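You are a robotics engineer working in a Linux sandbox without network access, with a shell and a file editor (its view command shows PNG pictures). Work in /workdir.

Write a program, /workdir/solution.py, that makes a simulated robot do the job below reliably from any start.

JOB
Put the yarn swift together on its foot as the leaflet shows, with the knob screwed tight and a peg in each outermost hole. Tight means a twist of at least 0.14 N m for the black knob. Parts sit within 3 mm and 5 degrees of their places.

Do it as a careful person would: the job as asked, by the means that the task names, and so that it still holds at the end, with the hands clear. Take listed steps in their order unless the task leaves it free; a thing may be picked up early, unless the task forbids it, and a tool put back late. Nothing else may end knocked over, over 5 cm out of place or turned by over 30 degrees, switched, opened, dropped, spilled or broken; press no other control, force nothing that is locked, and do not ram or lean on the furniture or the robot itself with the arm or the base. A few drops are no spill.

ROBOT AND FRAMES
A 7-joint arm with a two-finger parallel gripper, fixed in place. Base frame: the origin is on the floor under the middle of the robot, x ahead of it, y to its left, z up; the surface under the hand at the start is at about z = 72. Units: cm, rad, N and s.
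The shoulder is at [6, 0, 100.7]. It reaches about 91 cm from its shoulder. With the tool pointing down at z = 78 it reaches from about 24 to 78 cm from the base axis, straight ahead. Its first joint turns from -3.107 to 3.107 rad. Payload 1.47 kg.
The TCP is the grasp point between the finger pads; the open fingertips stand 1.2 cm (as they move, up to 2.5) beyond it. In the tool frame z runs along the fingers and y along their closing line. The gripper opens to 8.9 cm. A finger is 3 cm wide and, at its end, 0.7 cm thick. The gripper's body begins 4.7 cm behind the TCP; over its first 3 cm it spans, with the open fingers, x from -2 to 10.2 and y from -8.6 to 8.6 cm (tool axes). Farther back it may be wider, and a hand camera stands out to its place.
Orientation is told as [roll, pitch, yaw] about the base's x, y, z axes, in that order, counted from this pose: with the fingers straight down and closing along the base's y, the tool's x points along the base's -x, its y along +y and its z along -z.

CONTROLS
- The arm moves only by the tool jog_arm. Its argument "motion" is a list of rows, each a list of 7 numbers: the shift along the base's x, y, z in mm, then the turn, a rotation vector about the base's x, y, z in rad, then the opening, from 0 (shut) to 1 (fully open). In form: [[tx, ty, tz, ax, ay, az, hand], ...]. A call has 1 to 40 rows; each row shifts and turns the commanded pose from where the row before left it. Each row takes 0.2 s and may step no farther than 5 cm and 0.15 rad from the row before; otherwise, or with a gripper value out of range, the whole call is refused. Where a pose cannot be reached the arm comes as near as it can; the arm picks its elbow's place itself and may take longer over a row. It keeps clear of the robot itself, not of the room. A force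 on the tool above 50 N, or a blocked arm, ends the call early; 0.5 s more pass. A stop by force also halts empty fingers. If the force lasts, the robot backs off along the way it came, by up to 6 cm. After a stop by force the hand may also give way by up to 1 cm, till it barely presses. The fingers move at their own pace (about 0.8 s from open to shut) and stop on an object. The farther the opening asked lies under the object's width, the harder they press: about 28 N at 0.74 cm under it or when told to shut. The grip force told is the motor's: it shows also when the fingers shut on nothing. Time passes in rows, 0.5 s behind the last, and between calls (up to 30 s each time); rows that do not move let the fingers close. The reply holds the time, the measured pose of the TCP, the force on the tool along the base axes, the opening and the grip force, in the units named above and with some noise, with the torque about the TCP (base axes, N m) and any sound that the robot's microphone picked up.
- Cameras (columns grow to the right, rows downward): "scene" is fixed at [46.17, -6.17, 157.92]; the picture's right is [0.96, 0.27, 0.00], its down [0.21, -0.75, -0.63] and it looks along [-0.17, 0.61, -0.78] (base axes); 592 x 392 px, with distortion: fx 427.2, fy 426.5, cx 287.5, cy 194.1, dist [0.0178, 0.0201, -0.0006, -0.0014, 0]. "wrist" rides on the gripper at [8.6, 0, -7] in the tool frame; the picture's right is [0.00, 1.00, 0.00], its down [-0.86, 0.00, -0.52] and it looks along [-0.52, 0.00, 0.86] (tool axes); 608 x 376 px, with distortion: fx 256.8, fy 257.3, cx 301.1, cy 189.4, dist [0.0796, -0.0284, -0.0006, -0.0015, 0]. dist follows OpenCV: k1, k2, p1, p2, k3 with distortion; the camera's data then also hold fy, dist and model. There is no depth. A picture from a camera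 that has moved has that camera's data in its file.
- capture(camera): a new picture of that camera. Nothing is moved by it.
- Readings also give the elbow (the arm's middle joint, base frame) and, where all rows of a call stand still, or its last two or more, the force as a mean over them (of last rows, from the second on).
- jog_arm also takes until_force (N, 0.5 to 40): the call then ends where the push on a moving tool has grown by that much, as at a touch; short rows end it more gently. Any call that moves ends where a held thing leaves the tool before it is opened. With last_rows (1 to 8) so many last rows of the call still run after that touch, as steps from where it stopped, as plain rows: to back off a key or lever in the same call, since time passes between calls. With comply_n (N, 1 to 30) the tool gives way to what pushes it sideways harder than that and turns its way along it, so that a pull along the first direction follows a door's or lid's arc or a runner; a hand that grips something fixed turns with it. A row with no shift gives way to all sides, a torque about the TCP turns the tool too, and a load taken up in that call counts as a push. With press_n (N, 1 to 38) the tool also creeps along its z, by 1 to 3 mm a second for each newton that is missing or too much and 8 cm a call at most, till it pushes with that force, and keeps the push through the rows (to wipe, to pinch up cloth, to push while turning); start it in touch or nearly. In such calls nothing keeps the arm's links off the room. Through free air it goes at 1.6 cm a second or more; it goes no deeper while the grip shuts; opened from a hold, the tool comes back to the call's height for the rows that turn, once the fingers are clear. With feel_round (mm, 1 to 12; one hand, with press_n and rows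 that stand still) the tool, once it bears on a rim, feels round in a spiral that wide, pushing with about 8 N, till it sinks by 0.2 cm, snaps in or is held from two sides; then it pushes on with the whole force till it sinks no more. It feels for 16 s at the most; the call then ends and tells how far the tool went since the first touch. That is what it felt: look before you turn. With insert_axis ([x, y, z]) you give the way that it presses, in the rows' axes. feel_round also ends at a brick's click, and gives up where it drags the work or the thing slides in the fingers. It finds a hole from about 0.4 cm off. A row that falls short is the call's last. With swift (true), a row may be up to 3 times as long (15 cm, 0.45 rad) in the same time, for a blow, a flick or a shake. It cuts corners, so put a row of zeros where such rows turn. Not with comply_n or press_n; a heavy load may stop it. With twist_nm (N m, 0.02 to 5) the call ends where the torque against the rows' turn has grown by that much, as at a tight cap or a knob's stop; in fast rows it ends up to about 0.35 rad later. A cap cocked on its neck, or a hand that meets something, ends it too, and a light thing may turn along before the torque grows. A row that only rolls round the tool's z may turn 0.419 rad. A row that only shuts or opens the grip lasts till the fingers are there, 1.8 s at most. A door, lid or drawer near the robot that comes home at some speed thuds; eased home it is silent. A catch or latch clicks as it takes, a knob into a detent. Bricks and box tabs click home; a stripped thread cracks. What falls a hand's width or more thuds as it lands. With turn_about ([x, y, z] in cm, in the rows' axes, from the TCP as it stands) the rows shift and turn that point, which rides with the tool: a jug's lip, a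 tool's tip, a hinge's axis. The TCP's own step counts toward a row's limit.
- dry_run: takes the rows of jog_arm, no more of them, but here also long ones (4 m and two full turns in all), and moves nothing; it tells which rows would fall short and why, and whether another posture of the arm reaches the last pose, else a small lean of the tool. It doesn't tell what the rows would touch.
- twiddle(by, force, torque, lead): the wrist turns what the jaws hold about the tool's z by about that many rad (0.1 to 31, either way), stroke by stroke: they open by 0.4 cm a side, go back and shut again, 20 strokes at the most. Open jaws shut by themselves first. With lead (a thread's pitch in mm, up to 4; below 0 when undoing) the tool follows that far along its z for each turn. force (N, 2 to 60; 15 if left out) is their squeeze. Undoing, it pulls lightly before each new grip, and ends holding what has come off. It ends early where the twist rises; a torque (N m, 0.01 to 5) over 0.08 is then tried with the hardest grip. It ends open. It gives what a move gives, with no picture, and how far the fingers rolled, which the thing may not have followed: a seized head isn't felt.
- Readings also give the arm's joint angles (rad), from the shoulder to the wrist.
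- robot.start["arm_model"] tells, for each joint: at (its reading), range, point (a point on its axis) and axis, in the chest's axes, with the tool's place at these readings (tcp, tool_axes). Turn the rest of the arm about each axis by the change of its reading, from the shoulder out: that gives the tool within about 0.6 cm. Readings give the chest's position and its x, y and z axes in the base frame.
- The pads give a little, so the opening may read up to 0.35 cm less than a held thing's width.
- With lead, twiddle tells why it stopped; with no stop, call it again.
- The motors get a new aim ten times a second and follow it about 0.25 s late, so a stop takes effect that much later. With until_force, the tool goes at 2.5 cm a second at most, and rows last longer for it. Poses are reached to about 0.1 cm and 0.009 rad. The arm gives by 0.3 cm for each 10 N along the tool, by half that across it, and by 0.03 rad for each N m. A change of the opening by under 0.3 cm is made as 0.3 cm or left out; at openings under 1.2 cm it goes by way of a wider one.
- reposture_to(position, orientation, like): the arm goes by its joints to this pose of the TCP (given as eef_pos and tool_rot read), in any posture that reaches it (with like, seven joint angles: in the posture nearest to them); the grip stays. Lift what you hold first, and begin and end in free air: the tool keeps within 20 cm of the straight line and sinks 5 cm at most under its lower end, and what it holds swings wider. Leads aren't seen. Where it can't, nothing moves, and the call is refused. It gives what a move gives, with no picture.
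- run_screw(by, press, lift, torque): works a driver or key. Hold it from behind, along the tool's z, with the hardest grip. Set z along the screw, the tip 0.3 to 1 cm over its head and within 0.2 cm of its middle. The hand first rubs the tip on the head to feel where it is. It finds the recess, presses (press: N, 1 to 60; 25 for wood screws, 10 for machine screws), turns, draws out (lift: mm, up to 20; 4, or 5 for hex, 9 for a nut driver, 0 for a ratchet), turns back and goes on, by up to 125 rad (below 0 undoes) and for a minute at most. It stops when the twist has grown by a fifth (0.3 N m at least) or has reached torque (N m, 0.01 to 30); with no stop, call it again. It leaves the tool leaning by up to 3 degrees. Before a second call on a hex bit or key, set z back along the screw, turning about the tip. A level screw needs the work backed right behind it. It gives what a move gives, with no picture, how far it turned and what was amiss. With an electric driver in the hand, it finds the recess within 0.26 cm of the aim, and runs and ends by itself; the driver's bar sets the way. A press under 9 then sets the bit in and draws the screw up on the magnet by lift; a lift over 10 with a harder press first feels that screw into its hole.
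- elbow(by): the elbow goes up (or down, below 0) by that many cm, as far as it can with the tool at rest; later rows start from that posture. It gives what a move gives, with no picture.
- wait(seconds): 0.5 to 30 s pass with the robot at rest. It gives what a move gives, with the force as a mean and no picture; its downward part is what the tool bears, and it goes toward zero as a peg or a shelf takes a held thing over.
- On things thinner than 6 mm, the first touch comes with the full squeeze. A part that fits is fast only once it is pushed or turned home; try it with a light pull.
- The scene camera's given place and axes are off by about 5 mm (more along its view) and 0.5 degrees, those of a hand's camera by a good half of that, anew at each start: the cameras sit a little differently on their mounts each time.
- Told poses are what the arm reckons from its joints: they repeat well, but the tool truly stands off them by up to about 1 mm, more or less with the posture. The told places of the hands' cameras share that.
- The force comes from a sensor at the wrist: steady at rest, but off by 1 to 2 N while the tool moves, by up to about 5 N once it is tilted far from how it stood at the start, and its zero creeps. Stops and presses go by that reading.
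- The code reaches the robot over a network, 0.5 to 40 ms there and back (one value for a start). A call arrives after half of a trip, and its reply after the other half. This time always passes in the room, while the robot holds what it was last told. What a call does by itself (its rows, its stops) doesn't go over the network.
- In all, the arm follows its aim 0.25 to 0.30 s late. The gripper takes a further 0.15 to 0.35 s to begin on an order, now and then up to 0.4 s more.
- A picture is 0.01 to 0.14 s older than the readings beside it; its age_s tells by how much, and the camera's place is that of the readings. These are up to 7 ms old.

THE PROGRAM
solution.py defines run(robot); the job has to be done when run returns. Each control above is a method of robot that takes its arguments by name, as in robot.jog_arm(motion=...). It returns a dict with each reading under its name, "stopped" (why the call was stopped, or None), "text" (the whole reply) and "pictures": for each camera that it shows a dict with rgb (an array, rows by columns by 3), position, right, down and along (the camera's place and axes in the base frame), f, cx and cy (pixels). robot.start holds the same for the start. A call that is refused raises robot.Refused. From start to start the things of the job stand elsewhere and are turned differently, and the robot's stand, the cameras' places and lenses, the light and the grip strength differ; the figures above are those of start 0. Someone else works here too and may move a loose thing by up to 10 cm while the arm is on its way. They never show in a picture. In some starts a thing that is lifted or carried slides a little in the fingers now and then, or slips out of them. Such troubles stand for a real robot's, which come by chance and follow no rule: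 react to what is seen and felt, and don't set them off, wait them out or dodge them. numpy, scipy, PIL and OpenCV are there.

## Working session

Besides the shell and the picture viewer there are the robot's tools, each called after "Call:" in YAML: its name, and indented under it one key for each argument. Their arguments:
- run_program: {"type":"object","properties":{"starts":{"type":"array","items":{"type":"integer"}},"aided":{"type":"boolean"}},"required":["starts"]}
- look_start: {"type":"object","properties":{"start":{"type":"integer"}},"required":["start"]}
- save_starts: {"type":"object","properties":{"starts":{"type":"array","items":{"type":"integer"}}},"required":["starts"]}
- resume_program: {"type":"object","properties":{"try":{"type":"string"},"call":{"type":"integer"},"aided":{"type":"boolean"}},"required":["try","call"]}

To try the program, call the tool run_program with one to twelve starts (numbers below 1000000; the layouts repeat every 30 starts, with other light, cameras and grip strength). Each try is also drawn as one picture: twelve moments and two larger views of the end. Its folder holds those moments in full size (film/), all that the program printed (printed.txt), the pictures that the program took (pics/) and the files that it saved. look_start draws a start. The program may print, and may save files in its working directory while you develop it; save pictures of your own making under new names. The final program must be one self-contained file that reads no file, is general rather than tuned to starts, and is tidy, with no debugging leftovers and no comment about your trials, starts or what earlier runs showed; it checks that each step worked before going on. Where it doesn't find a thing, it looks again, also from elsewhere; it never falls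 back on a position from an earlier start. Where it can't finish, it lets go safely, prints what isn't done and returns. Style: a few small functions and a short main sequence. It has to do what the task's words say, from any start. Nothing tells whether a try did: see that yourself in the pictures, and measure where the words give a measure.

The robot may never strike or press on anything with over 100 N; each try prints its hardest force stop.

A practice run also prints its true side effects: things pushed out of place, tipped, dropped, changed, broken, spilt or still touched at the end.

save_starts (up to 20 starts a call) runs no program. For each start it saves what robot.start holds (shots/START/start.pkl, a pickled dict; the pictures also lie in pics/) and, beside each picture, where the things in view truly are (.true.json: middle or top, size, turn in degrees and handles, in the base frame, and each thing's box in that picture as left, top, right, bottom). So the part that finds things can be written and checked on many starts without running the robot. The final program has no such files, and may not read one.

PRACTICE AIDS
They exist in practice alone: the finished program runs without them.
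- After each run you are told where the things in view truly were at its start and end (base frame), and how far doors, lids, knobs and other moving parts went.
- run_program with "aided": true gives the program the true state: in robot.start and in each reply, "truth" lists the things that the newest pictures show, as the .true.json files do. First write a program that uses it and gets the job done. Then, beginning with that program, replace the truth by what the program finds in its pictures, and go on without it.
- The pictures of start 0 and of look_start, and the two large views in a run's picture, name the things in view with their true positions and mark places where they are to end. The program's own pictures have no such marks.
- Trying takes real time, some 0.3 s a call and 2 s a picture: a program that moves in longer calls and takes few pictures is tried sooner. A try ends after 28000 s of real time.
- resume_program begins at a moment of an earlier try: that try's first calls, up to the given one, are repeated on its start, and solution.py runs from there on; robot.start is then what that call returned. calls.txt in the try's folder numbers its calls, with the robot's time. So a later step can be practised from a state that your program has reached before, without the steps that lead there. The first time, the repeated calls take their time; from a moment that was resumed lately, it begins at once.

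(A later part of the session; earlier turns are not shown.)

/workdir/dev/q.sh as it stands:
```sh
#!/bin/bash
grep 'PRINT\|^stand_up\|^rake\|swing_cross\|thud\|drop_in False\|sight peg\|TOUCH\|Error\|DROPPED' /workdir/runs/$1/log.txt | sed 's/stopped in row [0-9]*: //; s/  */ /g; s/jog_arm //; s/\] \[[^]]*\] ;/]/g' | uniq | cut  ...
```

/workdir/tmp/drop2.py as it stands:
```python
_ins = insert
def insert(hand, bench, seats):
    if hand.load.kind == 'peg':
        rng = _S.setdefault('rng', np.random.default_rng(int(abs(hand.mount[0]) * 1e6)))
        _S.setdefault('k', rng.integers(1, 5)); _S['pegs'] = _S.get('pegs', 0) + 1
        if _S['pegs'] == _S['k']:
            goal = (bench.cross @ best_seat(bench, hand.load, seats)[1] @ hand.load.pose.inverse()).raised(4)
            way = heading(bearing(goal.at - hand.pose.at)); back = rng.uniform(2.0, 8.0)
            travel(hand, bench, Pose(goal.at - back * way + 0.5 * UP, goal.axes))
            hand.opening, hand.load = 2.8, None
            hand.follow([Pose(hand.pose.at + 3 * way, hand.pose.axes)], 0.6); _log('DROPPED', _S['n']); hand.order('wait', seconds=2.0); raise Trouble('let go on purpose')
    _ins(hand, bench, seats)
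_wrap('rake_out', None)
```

Call:
run_program:
  starts: [270,271,272,273,275,277,278,279,281,282]
  aided: true

```text
start 270: the program ran to its end; ended at 762 s after 267 calls; force stops 0; side effects: sw peg0 on the floor; picture: runs/090_start270/film.png
truly, at the start (base frame, cm): brass washer middle [39.5, 27.6, 73.4], turned -49.0 degrees; dark swift arm middle [20.6, 54.2, 72.9], turned -18.0 degrees; pale swift arm middle [19.4, 80.5, 72.9], turned -40.0 degrees; swift peg middle [53.5, 37.2, 77.5], turned -49.0 degrees; swift peg middle [51.0, 40.1, 77.5], turned -49.0 degrees; swift peg middle [50.6, 34.7, 77.5], turned -49.0 degrees; swift peg middle [48.1, 37.6, 77.5], turned -49.0 degrees; black knob middle [24.1, 33.7, 73.0], turned 82.0 degrees; peg board middle [42.9, 30.5, 73.0], turned -49.0 degrees; leaflet middle [53.8, 63.0, 85.3], turned -43.0 degrees
truly, at the end (base frame, cm): dark swift arm middle [30.8, 47.8, 78.6], turned -54.0 degrees; pale swift arm middle [30.8, 47.8, 78.6], turned 35.0 degrees; swift peg middle [51.0, 40.1, 77.5], turned -49.0 degrees; swift peg middle [23.1, 61.2, 72.9], turned -51.0 degrees; swift peg middle [31.6, 29.4, 73.1], turned -149.0 degrees; black knob middle [30.8, 47.7, 80.6], turned -23.0 degrees; peg board middle [42.9, 30.5, 73.0], turned -49.0 degrees; leaflet middle [53.8, 63.0, 85.3], turned -43.0 degrees
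the peg has slid in the fingers; looking again
let go on purpose; looking again
Not done: peg (not found: peg)

start 271: the program ran to its end; ended at 1052 s after 379 calls; force stops 0; side effects: none; picture: runs/090_start271/film.png
truly, at the start (base frame, cm): brass washer middle [50.3, 30.5, 73.4], turned -45.0 degrees; dark swift arm middle [28.9, 68.6, 72.9], turned -46.0 degrees; pale swift arm middle [27.6, 78.0, 72.9], turned -47.0 degrees; swift peg middle [63.6, 41.1, 77.5], turned -45.0 degrees; swift peg middle [60.9, 43.8, 77.5], turned -45.0 degrees; swift peg middle [60.9, 38.4, 77.5], turned -45.0 degrees; swift peg middle [58.2, 41.1, 77.5], turned -45.0 degrees; black knob middle [45.2, 42.7, 73.0], turned 135.0 degrees
truly, at the end (base frame, cm): dark swift arm middle [41.4, 51.3, 78.6], turned 16.0 degrees; pale swift arm middle [41.3, 51.3, 78.6], turned -73.0 degrees; swift peg middle [62.3, 47.8, 72.9], turned -112.0 degrees; swift peg middle [25.8, 46.7, 83.0], turned 93.0 degrees; swift peg middle [36.9, 66.9, 83.0], turned -100.0 degrees; swift peg middle [45.9, 35.7, 83.0], turned -68.0 degrees; black knob middle [41.4, 51.3, 80.6], turned 96.0 degrees; peg board middle [53.4, 33.6, 73.0], turned -45.0 degrees; leaflet middle [64.4, 67.2, 85.3], turned -45.0 degrees; light switch rocker middle [78.2, 68.3, 119.3], turned to 7.0 degrees (shut -7.0, open 7.0)
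truly, parts that move: light switch rocker turns from -7 (shut) to 7 (open) degrees: 7 at the start, 7 to 7 on the way, 7 at the end
let go on purpose; looking again
there is no room for the hand; looking again
there is no room for the hand; looking again
there is no room for the hand; looking again
there is no room for the hand; looking again
there is no room for the hand; looking again
there is no room for the hand; looking again
there is no room for the hand; looking again
there is no room for the hand; looking again
there is no room for the hand; looking again
there is no room for the hand; looking again
there is no room for the hand; looking again
there is no room for the hand; looking again
there is no room for the hand; looking again
there is no room for the hand; looking again
there is no room for the hand; looking again
there is no room for the hand; looking again
Not done: peg (the peg does not go into its place)

start 272: the program ran to its end; ended at 1550 s after 630 calls; force stops 0; side effects: none; picture: runs/090_start272/film.png
truly, at the start (base frame, cm): brass washer middle [48.3, 31.1, 73.4], turned -51.0 degrees; dark swift arm middle [22.7, 63.1, 72.9], turned -48.0 degrees; pale swift arm middle [19.6, 71.3, 72.9], turned -47.0 degrees; swift peg middle [62.5, 40.3, 77.5], turned -51.0 degrees; swift peg middle [60.1, 43.2, 77.5], turned -51.0 degrees; swift peg middle [59.6, 37.9, 77.5], turned -51.0 degrees; swift peg middle [57.2, 40.8, 77.5], turned -51.0 degrees; black knob middle [38.1, 60.8, 73.0], turned 179.0 degrees
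truly, at the end (base frame, cm): dark swift arm middle [37.8, 47.7, 78.6], turned -66.0 degrees; pale swift arm middle [37.8, 47.7, 78.6], turned 25.0 degrees; swift peg middle [62.3, 40.6, 77.5], turned -50.0 degrees; swift peg middle [59.9, 43.5, 77.5], turned -50.0 degrees; swift peg middle [41.2, 56.1, 72.9], turned 116.0 degrees; swift peg middle [57.0, 41.1, 77.5], turned -51.0 degrees; black knob middle [37.8, 47.7, 80.6], turned -140.0 degrees; peg board middle [51.6, 34.1, 73.0], turned -50.0 degrees; leaflet middle [60.0, 63.3, 85.3], turned -42.0 degrees
let go on purpose; looking again
there is no room for the hand; looking again
there is no room for the hand; looking again
there is no room for the hand; looking again
there is no room for the hand; looking again
there is no room for the hand; looking again
there is no room for the hand; looking again
there is no room for the hand; looking again
there is no room for the hand; looking again
there is no room for the hand; looking again
there is no room for the hand; looking again
there is no room for the hand; looking again
there is no room for the hand; looking again
there is no room for the hand; looking again
there is no room for the hand; looking again
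there is no room for the hand; looking again
there is no room for the hand; looking again
there is no room for the hand; looking again
there is no room for the hand; looking again
there is no room for the hand; looking again
Not done: peg (the peg does not go into its place)

start 273: the program ran to its end; ended at 749 s after 278 calls; force stops 0; side effects: none; picture: runs/090_start273/film.png
truly, at the start (base frame, cm): brass washer middle [56.1, 21.0, 73.4], turned -35.0 degrees; dark swift arm middle [41.2, 59.3, 72.9], turned -46.0 degrees; pale swift arm middle [30.3, 60.2, 72.9], turned -45.0 degrees; swift peg middle [67.5, 33.6, 77.5], turned -35.0 degrees; swift peg middle [64.4, 35.9, 77.5], turned -35.0 degrees; swift peg middle [65.3, 30.6, 77.5], turned -35.0 degrees; swift peg middle [62.2, 32.8, 77.5], turned -35.0 degrees; black knob middle [33.6, 36.2, 73.0], turned -106.0 degrees; peg board middle [58.7, 24.7, 73.0], turned -35.0 degrees
truly, at the end (base frame, cm): dark swift arm middle [48.4, 37.1, 78.6], turned -59.0 degrees; pale swift arm middle [48.5, 37.2, 78.6], turned 31.0 degrees; swift peg middle [34.5, 28.7, 83.0], turned 57.0 degrees; swift peg middle [56.9, 23.3, 83.0], turned 17.0 degrees; swift peg middle [40.0, 51.0, 83.0], turned -14.0 degrees; swift peg middle [62.3, 45.5, 83.0], turned -44.0 degrees; black knob middle [48.4, 37.1, 80.6], turned -165.0 degrees; peg board middle [58.7, 24.7, 73.0], turned -35.0 degrees; leaflet middle [72.1, 52.7, 85.3], turned -45.0 degrees
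let go on purpose; looking again
The swift is put together.

start 275: the program ran to its end; ended at 1032 s after 361 calls; force stops 0; side effects: none; picture: runs/090_start275/film.png
truly, at the start (base frame, cm): brass washer middle [50.0, 30.3, 73.4], turned -52.0 degrees; dark swift arm middle [30.5, 63.8, 72.9], turned -48.0 degrees; pale swift arm middle [29.6, 73.3, 72.9], turned -46.0 degrees; swift peg middle [64.4, 39.3, 77.5], turned -52.0 degrees; swift peg middle [62.1, 42.3, 77.5], turned -52.0 degrees; swift peg middle [61.5, 36.9, 77.5], turned -52.0 degrees; swift peg middle [59.1, 39.9, 77.5], turned -52.0 degrees; black knob middle [29.7, 52.1, 73.0], turned -130.0 degrees
truly, at the end (base frame, cm): dark swift arm middle [44.9, 47.8, 78.6], turned 8.0 degrees; pale swift arm middle [45.0, 47.8, 78.6], turned -82.0 degrees; swift peg middle [28.9, 45.6, 83.0], turned 16.0 degrees; swift peg middle [47.1, 31.7, 83.0], turned -15.0 degrees; swift peg middle [42.1, 80.3, 72.9], turned -175.0 degrees; swift peg middle [42.8, 63.9, 83.0], turned -65.0 degrees; black knob middle [44.9, 47.7, 80.6], turned 171.0 degrees; peg board middle [53.5, 33.1, 73.0], turned -52.0 degrees; leaflet middle [67.8, 63.5, 85.3], turned -45.0 degrees
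let go on purpose; looking again
no room to take the peg; looking again
no room to take the peg; looking again
no room to take the peg; looking again
no room to take the peg; looking again
no room to take the peg; looking again
no room to take the peg; looking again
no room to take the peg; looking again
no room to take the peg; looking again
no room to take the peg; looking again
no room to take the peg; looking again
no room to take the peg; looking again
no room to take the peg; looking again
no room to take the peg; looking again
no room to take the peg; looking again
no room to take the peg; looking again
no room to take the peg; looking again
Not done: peg (the peg does not go into its place)

start 277: the program ran to its end; ended at 1171 s after 378 calls; force stops 0; side effects: none; picture: runs/090_start277/film.png
truly, at the start (base frame, cm): brass washer middle [39.5, 20.6, 73.4], turned -54.0 degrees; dark swift arm middle [23.5, 54.1, 72.9], turned -47.0 degrees; pale swift arm middle [16.8, 62.4, 72.9], turned -47.0 degrees; swift peg middle [54.3, 29.0, 77.5], turned -54.0 degrees; swift peg middle [52.1, 32.1, 77.5], turned -54.0 degrees; swift peg middle [51.2, 26.7, 77.5], turned -54.0 degrees; swift peg middle [49.0, 29.8, 77.5], turned -54.0 degrees; black knob middle [21.3, 35.2, 73.0], turned 165.0 degrees; peg board middle [43.1, 23.3, 73.0], turned -54.0 degrees
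truly, at the end (base frame, cm): dark swift arm middle [34.3, 37.1, 78.6], turned -52.0 degrees; pale swift arm middle [34.3, 37.1, 78.6], turned 37.0 degrees; swift peg middle [47.1, 47.1, 83.0], turned 84.0 degrees; swift peg middle [21.6, 27.1, 83.0], turned 45.0 degrees; swift peg middle [24.6, 50.1, 83.0], turned 25.0 degrees; swift peg middle [45.1, 31.1, 73.1], turned 33.0 degrees; black knob middle [34.3, 37.1, 80.6], turned 103.0 degrees; peg board middle [43.1, 23.3, 73.0], turned -54.0 degrees; leaflet middle [57.3, 52.9, 85.3], turned -46.0 degrees
let go on purpose; looking again
no room to take the peg; looking again
no room to take the peg; looking again
no room to take the peg; looking again
no room to take the peg; looking again
no room to take the peg; looking again
no room to take the peg; looking again
no room to take the peg; looking again
no room to take the peg; looking again
no room to take the peg; looking again
no room to take the peg; looking again
no room to take the peg; looking again
no room to take the peg; looking again
no room to take the peg; looking again
no room to take the peg; looking again
no room to take the peg; looking again
no room to take the peg; looking again
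Not done: peg (the peg does not go into its place)

start 278: the program ran to its end; ended at 888 s after 331 calls; force stops 0; side effects: none; picture: runs/090_start278/film.png
truly, at the start (base frame, cm): brass washer middle [50.9, 26.5, 73.4], turned -47.0 degrees; dark swift arm middle [32.3, 43.2, 72.9], turned -156.0 degrees; pale swift arm middle [22.2, 63.7, 72.9], turned -44.0 degrees; swift peg middle [64.5, 36.7, 77.5], turned -47.0 degrees; swift peg middle [61.9, 39.5, 77.5], turned -47.0 degrees; swift peg middle [61.7, 34.1, 77.5], turned -47.0 degrees; swift peg middle [59.1, 36.9, 77.5], turned -47.0 degrees; black knob middle [46.3, 18.4, 73.4], turned -5.0 degrees
truly, at the end (base frame, cm): dark swift arm middle [41.3, 44.1, 78.6], turned -11.0 degrees; pale swift arm middle [41.3, 44.1, 78.6], turned -103.0 degrees; swift peg middle [25.5, 47.9, 83.0], turned -1.0 degrees; swift peg middle [38.1, 28.2, 83.0], turned -28.0 degrees; swift peg middle [44.4, 60.1, 83.0], turned -57.0 degrees; swift peg middle [57.1, 40.4, 83.0], turned 115.0 degrees; black knob middle [41.4, 44.2, 80.6], turned 27.0 degrees; peg board middle [54.2, 29.6, 73.0], turned -47.0 degrees; leaflet middle [62.4, 59.7, 85.3], turned -48.0 degrees; light switch rocker middle [78.2, 61.2, 119.3], turned to 7.0 degrees (shut -7.0, open 7.0)
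truly, parts that move: light switch rocker turns from -7 (shut) to 7 (open) degrees: 7 at the start, 7 to 7 on the way, 7 at the end
let go on purpose; looking again
The swift is put together.

start 279: the program ran to its end; ended at 776 s after 272 calls; force stops 0; side effects: sw peg1 on the floor; picture: runs/090_start279/film.png
truly, at the start (base frame, cm): brass washer middle [37.9, 22.7, 73.4], turned -52.0 degrees; dark swift arm middle [17.9, 56.6, 72.9], turned -46.0 degrees; pale swift arm middle [21.8, 71.6, 72.9], turned 125.0 degrees; swift peg middle [52.4, 31.6, 77.5], turned -52.0 degrees; swift peg middle [50.1, 34.6, 77.5], turned -52.0 degrees; swift peg middle [49.4, 29.3, 77.5], turned -52.0 degrees; swift peg middle [47.1, 32.3, 77.5], turned -52.0 degrees; black knob middle [35.2, 50.1, 73.0], turned 72.0 degrees; peg board middle [41.5, 25.5, 73.0], turned -52.0 degrees
truly, at the end (base frame, cm): dark swift arm middle [30.8, 40.6, 78.6], turned 24.0 degrees; pale swift arm middle [30.7, 40.6, 78.6], turned 114.0 degrees; swift peg middle [42.8, 33.5, 72.9], turned -72.0 degrees; swift peg middle [21.8, 30.1, 72.9], turned -49.0 degrees; swift peg middle [31.7, 25.5, 72.9], turned 100.0 degrees; black knob middle [30.8, 40.7, 80.6], turned 112.0 degrees; peg board middle [41.5, 25.5, 73.0], turned -52.0 degrees; leaflet middle [53.2, 57.3, 85.3], turned -46.0 degrees
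let go on purpose; looking again
Not done: peg (not found: peg)

start 281: the program ran to its end; ended at 1562 s after 590 calls; force stops 0; side effects: none; picture: runs/090_start281/film.png
truly, at the start (base frame, cm): brass washer middle [39.2, 28.6, 73.4], turned -46.0 degrees; dark swift arm middle [21.6, 65.2, 72.9], turned -46.0 degrees; pale swift arm middle [18.8, 71.3, 72.9], turned -47.0 degrees; swift peg middle [52.8, 38.9, 77.5], turned -46.0 degrees; swift peg middle [50.1, 41.6, 77.5], turned -46.0 degrees; swift peg middle [50.0, 36.3, 77.5], turned -46.0 degrees; swift peg middle [47.4, 39.0, 77.5], turned -46.0 degrees; black knob middle [27.8, 58.4, 73.0], turned -156.0 degrees; peg board middle [42.5, 31.7, 73.0], turned -46.0 degrees
truly, at the end (base frame, cm): dark swift arm middle [34.3, 44.2, 78.6], turned 45.0 degrees; pale swift arm middle [34.3, 44.2, 78.6], turned -45.0 degrees; swift peg middle [22.9, 32.7, 83.0], turned 120.0 degrees; swift peg middle [22.8, 55.6, 83.0], turned -39.0 degrees; swift peg middle [46.8, 51.5, 77.0], turned -16.0 degrees; swift peg middle [45.7, 55.8, 83.0], turned 40.0 degrees; black knob middle [34.3, 44.2, 80.6], turned -158.0 degrees; peg board middle [43.0, 32.7, 73.0], turned -46.0 degrees; leaflet middle [57.1, 59.2, 85.3], turned -45.0 degrees
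a part slipped out of the fingers; looking again
a part slipped out of the fingers; looking again
a part slipped out of the fingers; looking again
a part slipped out of the fingers; looking again
let go on purpose; looking again
the peg has slid in the fingers; looking again
the peg has slid in the fingers; looking again
no room to take the peg; looking again
the peg is not where it was; looking again
no room to take the peg; looking again
the peg is not where it was; looking again
no room to take the peg; looking again
the peg is not where it was; looking again
no room to take the peg; looking again
no room to take the peg; looking again
the peg is not where it was; looking again
the peg is not where it was; looking again
no room to take the peg; looking again
the peg is not where it was; looking again
no room to take the peg; looking again
no room to take the peg; looking again
Not done: peg (the peg does not go into its place)

start 282: the program ran to its end; ended at 1059 s after 376 calls; force stops 0; side effects: none; picture: runs/090_start282/film.png
truly, at the start (base frame, cm): brass washer middle [44.4, 31.4, 73.4], turned -56.0 degrees; dark swift arm middle [27.9, 68.3, 72.9], turned -46.0 degrees; pale swift arm middle [29.6, 80.0, 72.9], turned 130.0 degrees; swift peg middle [59.5, 39.2, 77.5], turned -56.0 degrees; swift peg middle [57.4, 42.3, 77.5], turned -56.0 degrees; swift peg middle [56.4, 37.1, 77.5], turned -56.0 degrees; swift peg middle [54.2, 40.2, 77.5], turned -56.0 degrees; black knob middle [49.0, 34.4, 73.4], turned 39.0 degrees; peg board middle [48.1, 33.9, 73.0], turned -56.0 degrees
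truly, at the end (base frame, cm): dark swift arm middle [37.9, 47.7, 78.6], turned 8.0 degrees; pale swift arm middle [37.9, 47.7, 78.6], turned 98.0 degrees; swift peg middle [35.8, 63.8, 83.0], turned -158.0 degrees; swift peg middle [40.0, 31.7, 83.0], turned -90.0 degrees; swift peg middle [54.9, 46.9, 76.8], turned -18.0 degrees; swift peg middle [21.8, 45.6, 83.0], turned -73.0 degrees; black knob middle [37.8, 47.7, 80.6], turned -70.0 degrees; peg board middle [48.1, 33.9, 73.0], turned -56.0 degrees; leaflet middle [59.5, 60.6, 85.3], turned -46.0 degrees; light switch rocker middle [74.6, 64.7, 119.3], turned to 7.0 degrees (shut -7.0, open 7.0)
truly, parts that move: light switch rocker turns from -7 (shut) to 7 (open) degrees: 7 at the start, 7 to 7 on the way, 7 at the end
a part slipped out of the fingers; looking again
let go on purpose; looking again
no room to take the peg; looking again
no room to take the peg; looking again
no room to take the peg; looking again
no room to take the peg; looking again
there is no room for the hand; looking again
there is no room for the hand; looking again
there is no room for the hand; looking again
no room to take the peg; looking again
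no room to take the peg; looking again
there is no room for the hand; looking again
no room to take the peg; looking again
there is no room for the hand; looking again
no room to take the peg; looking again
no room to take the peg; looking again
there is no room for the hand; looking again
no room to take the peg; looking again
Not done: peg (the peg does not go into its place)
```

```bash
cd /workdir; sed -n '1,/STATE peg/p' runs/090_start281/log.txt | grep 'PRINT\|^pick\|STATE\|held thing\|TOUCH\|sight washer\|sight knob\|let_go' | sed 's/  */ /g; s/jog_arm //' | cut -c1-150 | head -50
```

```text
 sight washer [39.37 28.54 73.06] [ 0.17 -0.06 -0.09] ;
 sight knob [27.91 58.32 72. ] [ 0.11 -0.08 0. ] ;
STATE washer 19
pick washer
 [29] t=69.3 [37.88, 32.96, 84.58] F [-0.6, 0.3, -0.3] w 0.0 stopped in row 5: the held thing left the tool 
PRINT a part slipped out of the fingers; looking again
 sight washer [42.67 29.84 72.33] [ 0.17 -0.06 -0.02] ;
 sight knob [27.9 58.34 72. ] [ 0.1 -0.06 0. ] ;
pick washer
 [46] t=108.2 [41.53, 31.83, 84.93] F [-0.2, 0.1, 0.0] w 0.0 stopped in row 6: the held thing left the tool ['heard: thud'] 
PRINT a part slipped out of the fingers; looking again
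 sight washer [42.56 29.79 72.33] [ 0.16 -0.01 -0.02] ;
 sight knob [27.91 58.33 72. ] [ 0.11 -0.07 0. ] ;
pick washer
 [69] t=160.9 [34.4, 44.43, 83.82] F [-0.5, -0.6, 0.5] w 3.12 stopped in row 5: TOUCH 
 [70] t=162.1 [34.4, 44.43, 83.82] F [-0.4, -0.5, 0.4] w 3.08 stopped in row 3: TOUCH 
 [71] t=162.9 [34.41, 44.44, 84.0] F [-0.1, 0.0, -0.1] w 0.0 stopped in row 3: the held thing left the tool 
PRINT a part slipped out of the fingers; looking again
 sight washer [33.31 59.86 72.21] [ 0.11 -0.04 0.26] ;
 sight knob [27.9 58.33 72. ] [ 0.1 -0.07 0. ] ;
pick washer
 [88] t=203.0 [33.76, 54.21, 84.72] F [0.1, 0.3, 0.0] w 0.0 stopped in row 9: the held thing left the tool 
PRINT a part slipped out of the fingers; looking again
 sight washer [33.47 55.01 72.09] [0.07 0.01 0.14] ;
 sight knob [27.91 58.32 72. ] [ 0.11 -0.08 0. ] ;
pick washer
 [109] t=251.0 [34.43, 44.3, 83.3] F [-0.3, -0.5, -0.1] w 3.15 stopped in row 5: TOUCH 
 [110] t=252.0 [34.42, 44.3, 83.3] F [-0.4, -0.5, 0.3] w 3.15 stopped in row 3: TOUCH 
 let_go washer [34.42 44.21 77.15] F [-0.1, -0.6, -0.2]
 sight knob [27.88 58.32 72. ] [ 0.08 -0.08 0. ] ;
STATE dark 126
pick dark
 let_go dark [34.32 44.21 77.65] F [0.1, -0.4, -0.9]
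 sight knob [27.91 58.3 72. ] [ 0.11 -0.1 0. ] ;
STATE pale 149
pick pale
 [165] t=382.2 [31.93, 41.7, 81.38] F [0.2, -0.4, -0.2] w 2.6 stopped in row 13: TOUCH 
 [166] t=383.2 [31.93, 41.7, 81.38] F [0.2, -0.2, 0.1] w 2.6 stopped in row 2: TOUCH 
 let_go pale [34.43 44.28 77.72] F [0.2, -0.9, -0.2]
 sight knob [27.94 58.28 72. ] [ 0.14 -0.12 0. ] ;
STATE knob 177
pick knob
 [195] t=447.8 [34.33, 44.17, 83.54] F [0.5, -0.4, 0.4] w 3.12 stopped in row 7: TOUCH 
 [196] t=448.9 [34.33, 44.17, 83.54] F [0.1, -0.3, 0.6] w 3.12 stopped in row 3: TOUCH 
 [197] t=449.9 [34.33, 44.17, 83.54] F [0.6, -0.4, 0.5] w 3.12 stopped in row 3: TOUCH 
 [198] t=451.3 [34.33, 44.17, 83.54] F [-0.2, 0.0, 0.3] w 3.12 stopped in row 4: TOUCH 
 [199] t=452.6 [34.33, 44.17, 83.54] F [0.8, -0.2, -0.1] w 3.12 stopped in row 4: TOUCH 
 let_go knob [34.39 44.19 80.26] F [0.5, -0.6, 0.1]
STATE peg 214
```

```bash
cd /workdir && dev/q.sh 090_start272 400 | head -8; dev/q.sh 090_start271 400 | head -8; dev/q.sh 090_start275 400 | head -8;  dev/q.sh 090_start277 400 | head -8; dev/q.sh 090_start282 400 | head -12
```

```text
 sight peg [60.22 43.25 72.5 ] [57.26 40.85 72.5 ] [59.66 37.91 72.5 ] [62.61 40.34 72.5 ]
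 [36] t=83.8 [37.86, 47.84, 79.68] F [-0.2, -0.2, 0.5] w 3.41 TOUCH 
 sight peg [57.25 40.86 72.5 ] [60.19 43.27 72.5 ] [59.66 37.92 72.5 ] [62.6 40.33 72.5 ]
 sight peg [57.27 40.85 72.5 ] [60.21 43.26 72.5 ] [59.67 37.91 72.5 ] [62.62 40.33 72.5 ]
 sight peg [57.25 40.86 72.5 ] [60.19 43.25 72.5 ] [62.59 40.32 72.5 ] [59.64 37.91 72.5 ]
 [108] t=247.8 [37.84, 47.83, 83.83] F [0.0, -0.3, -0.3] w 3.08 TOUCH 
 [109] t=249.1 [37.88, 47.81, 83.49] F [0.1, -0.4, 0.4] w 3.04 TOUCH 
 [110] t=250.3 [37.88, 47.81, 83.49] F [0.1, -0.2, 0.3] w 3.04 TOUCH 
 sight peg [60.93 43.92 72.5 ] [58.25 41.23 72.5 ] [60.9 38.53 72.5 ] [63.61 41.24 72.5 ]
 [33] t=75.7 [41.5, 51.43, 81.84] F [-0.6, -0.1, 0.2] w 3.36 TOUCH 
 [34] t=76.8 [41.5, 51.42, 81.84] F [-0.7, -0.3, -0.1] w 3.36 TOUCH 
 [36] t=83.2 [41.39, 51.39, 79.71] F [-0.3, 0.2, 0.5] w 3.36 TOUCH 
 sight peg [60.91 43.95 72.5 ] [58.24 41.26 72.5 ] [60.87 38.57 72.5 ] [63.59 41.26 72.5 ]
 [56] t=132.4 [36.24, 35.2, 75.2] F [-0.2, 0.2, -0.2] w 3.13 TOUCH 
 sight peg [60.93 43.92 72.5 ] [58.25 41.24 72.5 ] [63.6 41.23 72.5 ] [60.88 38.55 72.5 ]
 [80] t=191.6 [41.93, 49.38, 82.56] F [-0.7, -0.4, 0.3] w 2.61 TOUCH 
 sight peg [62.17 42.24 72.5 ] [64.51 39.25 72.5 ] [59.19 39.88 72.5 ] [61.51 36.9 72.5 ]
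 [36] t=82.2 [45.02, 47.75, 82.02] F [-0.2, 0.2, 0.6] w 3.4 TOUCH 
 [37] t=83.4 [45.02, 47.75, 82.02] F [0.1, 0.0, 0.7] w 3.4 TOUCH 
 sight peg [62.17 42.24 72.5 ] [64.51 39.24 72.5 ] [59.19 39.87 72.5 ] [61.51 36.89 72.5 ]
 [64] t=150.6 [45.23, 45.86, 82.59] F [-0.1, -0.7, 0.1] w 2.59 TOUCH 
 [65] t=151.7 [45.23, 45.86, 82.59] F [0.1, -0.5, 0.2] w 2.59 TOUCH 
 sight peg [62.18 42.23 72.5 ] [64.52 39.24 72.5 ] [59.2 39.89 72.5 ] [61.52 36.88 72.5 ]
 [92] t=214.0 [41.22, 47.39, 81.75] F [-0.4, -0.8, 0.1] w 2.59 TOUCH 
 sight peg [49.01 29.81 72.5 ] [51.21 26.73 72.5 ] [52.09 32.05 72.5 ] [54.33 28.97 72.5 ]
 [40] t=88.3 [34.34, 37.15, 82.06] F [0.9, -0.7, 0.2] w 3.36 TOUCH 
 [41] t=89.5 [34.34, 37.15, 82.03] F [0.3, -0.6, -0.3] w 3.36 TOUCH 
 sight peg [49.02 29.8 72.5 ] [51.22 26.74 72.5 ] [52.11 32.05 72.5 ] [54.33 28.98 72.5 ]
 [97] t=236.1 [36.33, 34.58, 81.46] F [-0.2, -0.2, 0.2] w 2.6 TOUCH 
 [98] t=237.1 [36.33, 34.58, 81.46] F [0.0, 0.0, -0.1] w 2.6 TOUCH 
 sight peg [49.01 29.81 72.5 ] [52.08 32.05 72.5 ] [51.2 26.75 72.5 ] [54.32 28.98 72.5 ]
 [126] t=305.5 [34.33, 37.18, 83.92] F [0.3, -0.6, -0.6] w 3.11 TOUCH 
 sight peg [54.23 40.1 72.5 ] [57.39 42.2 72.5 ] [56.33 36.93 72.5 ] [59.52 39.03 72.5 ]
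 [40] t=93.4 [37.95, 47.76, 79.63] F [0.0, 0.0, 0.2] w 3.33 TOUCH 
 sight peg [54.2 40.08 72.5 ] [57.38 42.22 72.5 ] [56.31 36.92 72.5 ] [59.49 39. 72.5 ]
PRINT a part slipped out of the fingers; looking again
 sight peg [54.2 40.08 72.5 ] [56.31 36.94 72.5 ] [57.38 42.21 72.5 ] [59.49 38.99 72.5 ]
 sight peg [54.21 40.08 72.5 ] [57.39 42.2 72.5 ] [59.5 39. 72.5] [56.3 36.94 72.5 ]
 [106] t=250.1 [33.73, 46.99, 81.83] F [0.0, -0.4, 0.3] w 2.6 TOUCH 
 [107] t=251.2 [33.72, 46.99, 81.82] F [0.2, -0.3, 0.2] w 2.6 TOUCH 
 sight peg [54.22 40.07 72.5 ] [57.39 42.2 72.5 ] [56.33 36.94 72.5 ] [59.5 38.99 72.5 ]
 [136] t=320.9 [37.84, 47.62, 83.5] F [0.0, 0.2, 0.1] w 3.12 TOUCH 
 [137] t=321.9 [37.84, 47.62, 83.5] F [-0.2, -0.3, 0.5] w 3.12 TOUCH 
 [138] t=322.9 [37.83, 47.62, 83.49] F [-0.2, -0.7, 0.3] w 3.12 TOUCH 
```

```bash
cd /workdir && ls && wc -l src/*.py && cat dev/build.sh
```

```text
__pycache__
data
dev
pics
runs
shots
solution.py
src
start0
tmp
  171 src/a_head.py
  290 src/b_view.py
  105 src/c_find.py
  215 src/d_plan.py
  118 src/e_hand.py
  146 src/f_survey.py
  434 src/g_steps.py
 1479 total
#!/bin/bash
cd /workdir; cat src/*.py > solution.py
if [ "$1" != final ]; then cat dev/hook.py $2 >> solution.py; fi
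python -m py_compile solution.py && wc -l solution.py
```

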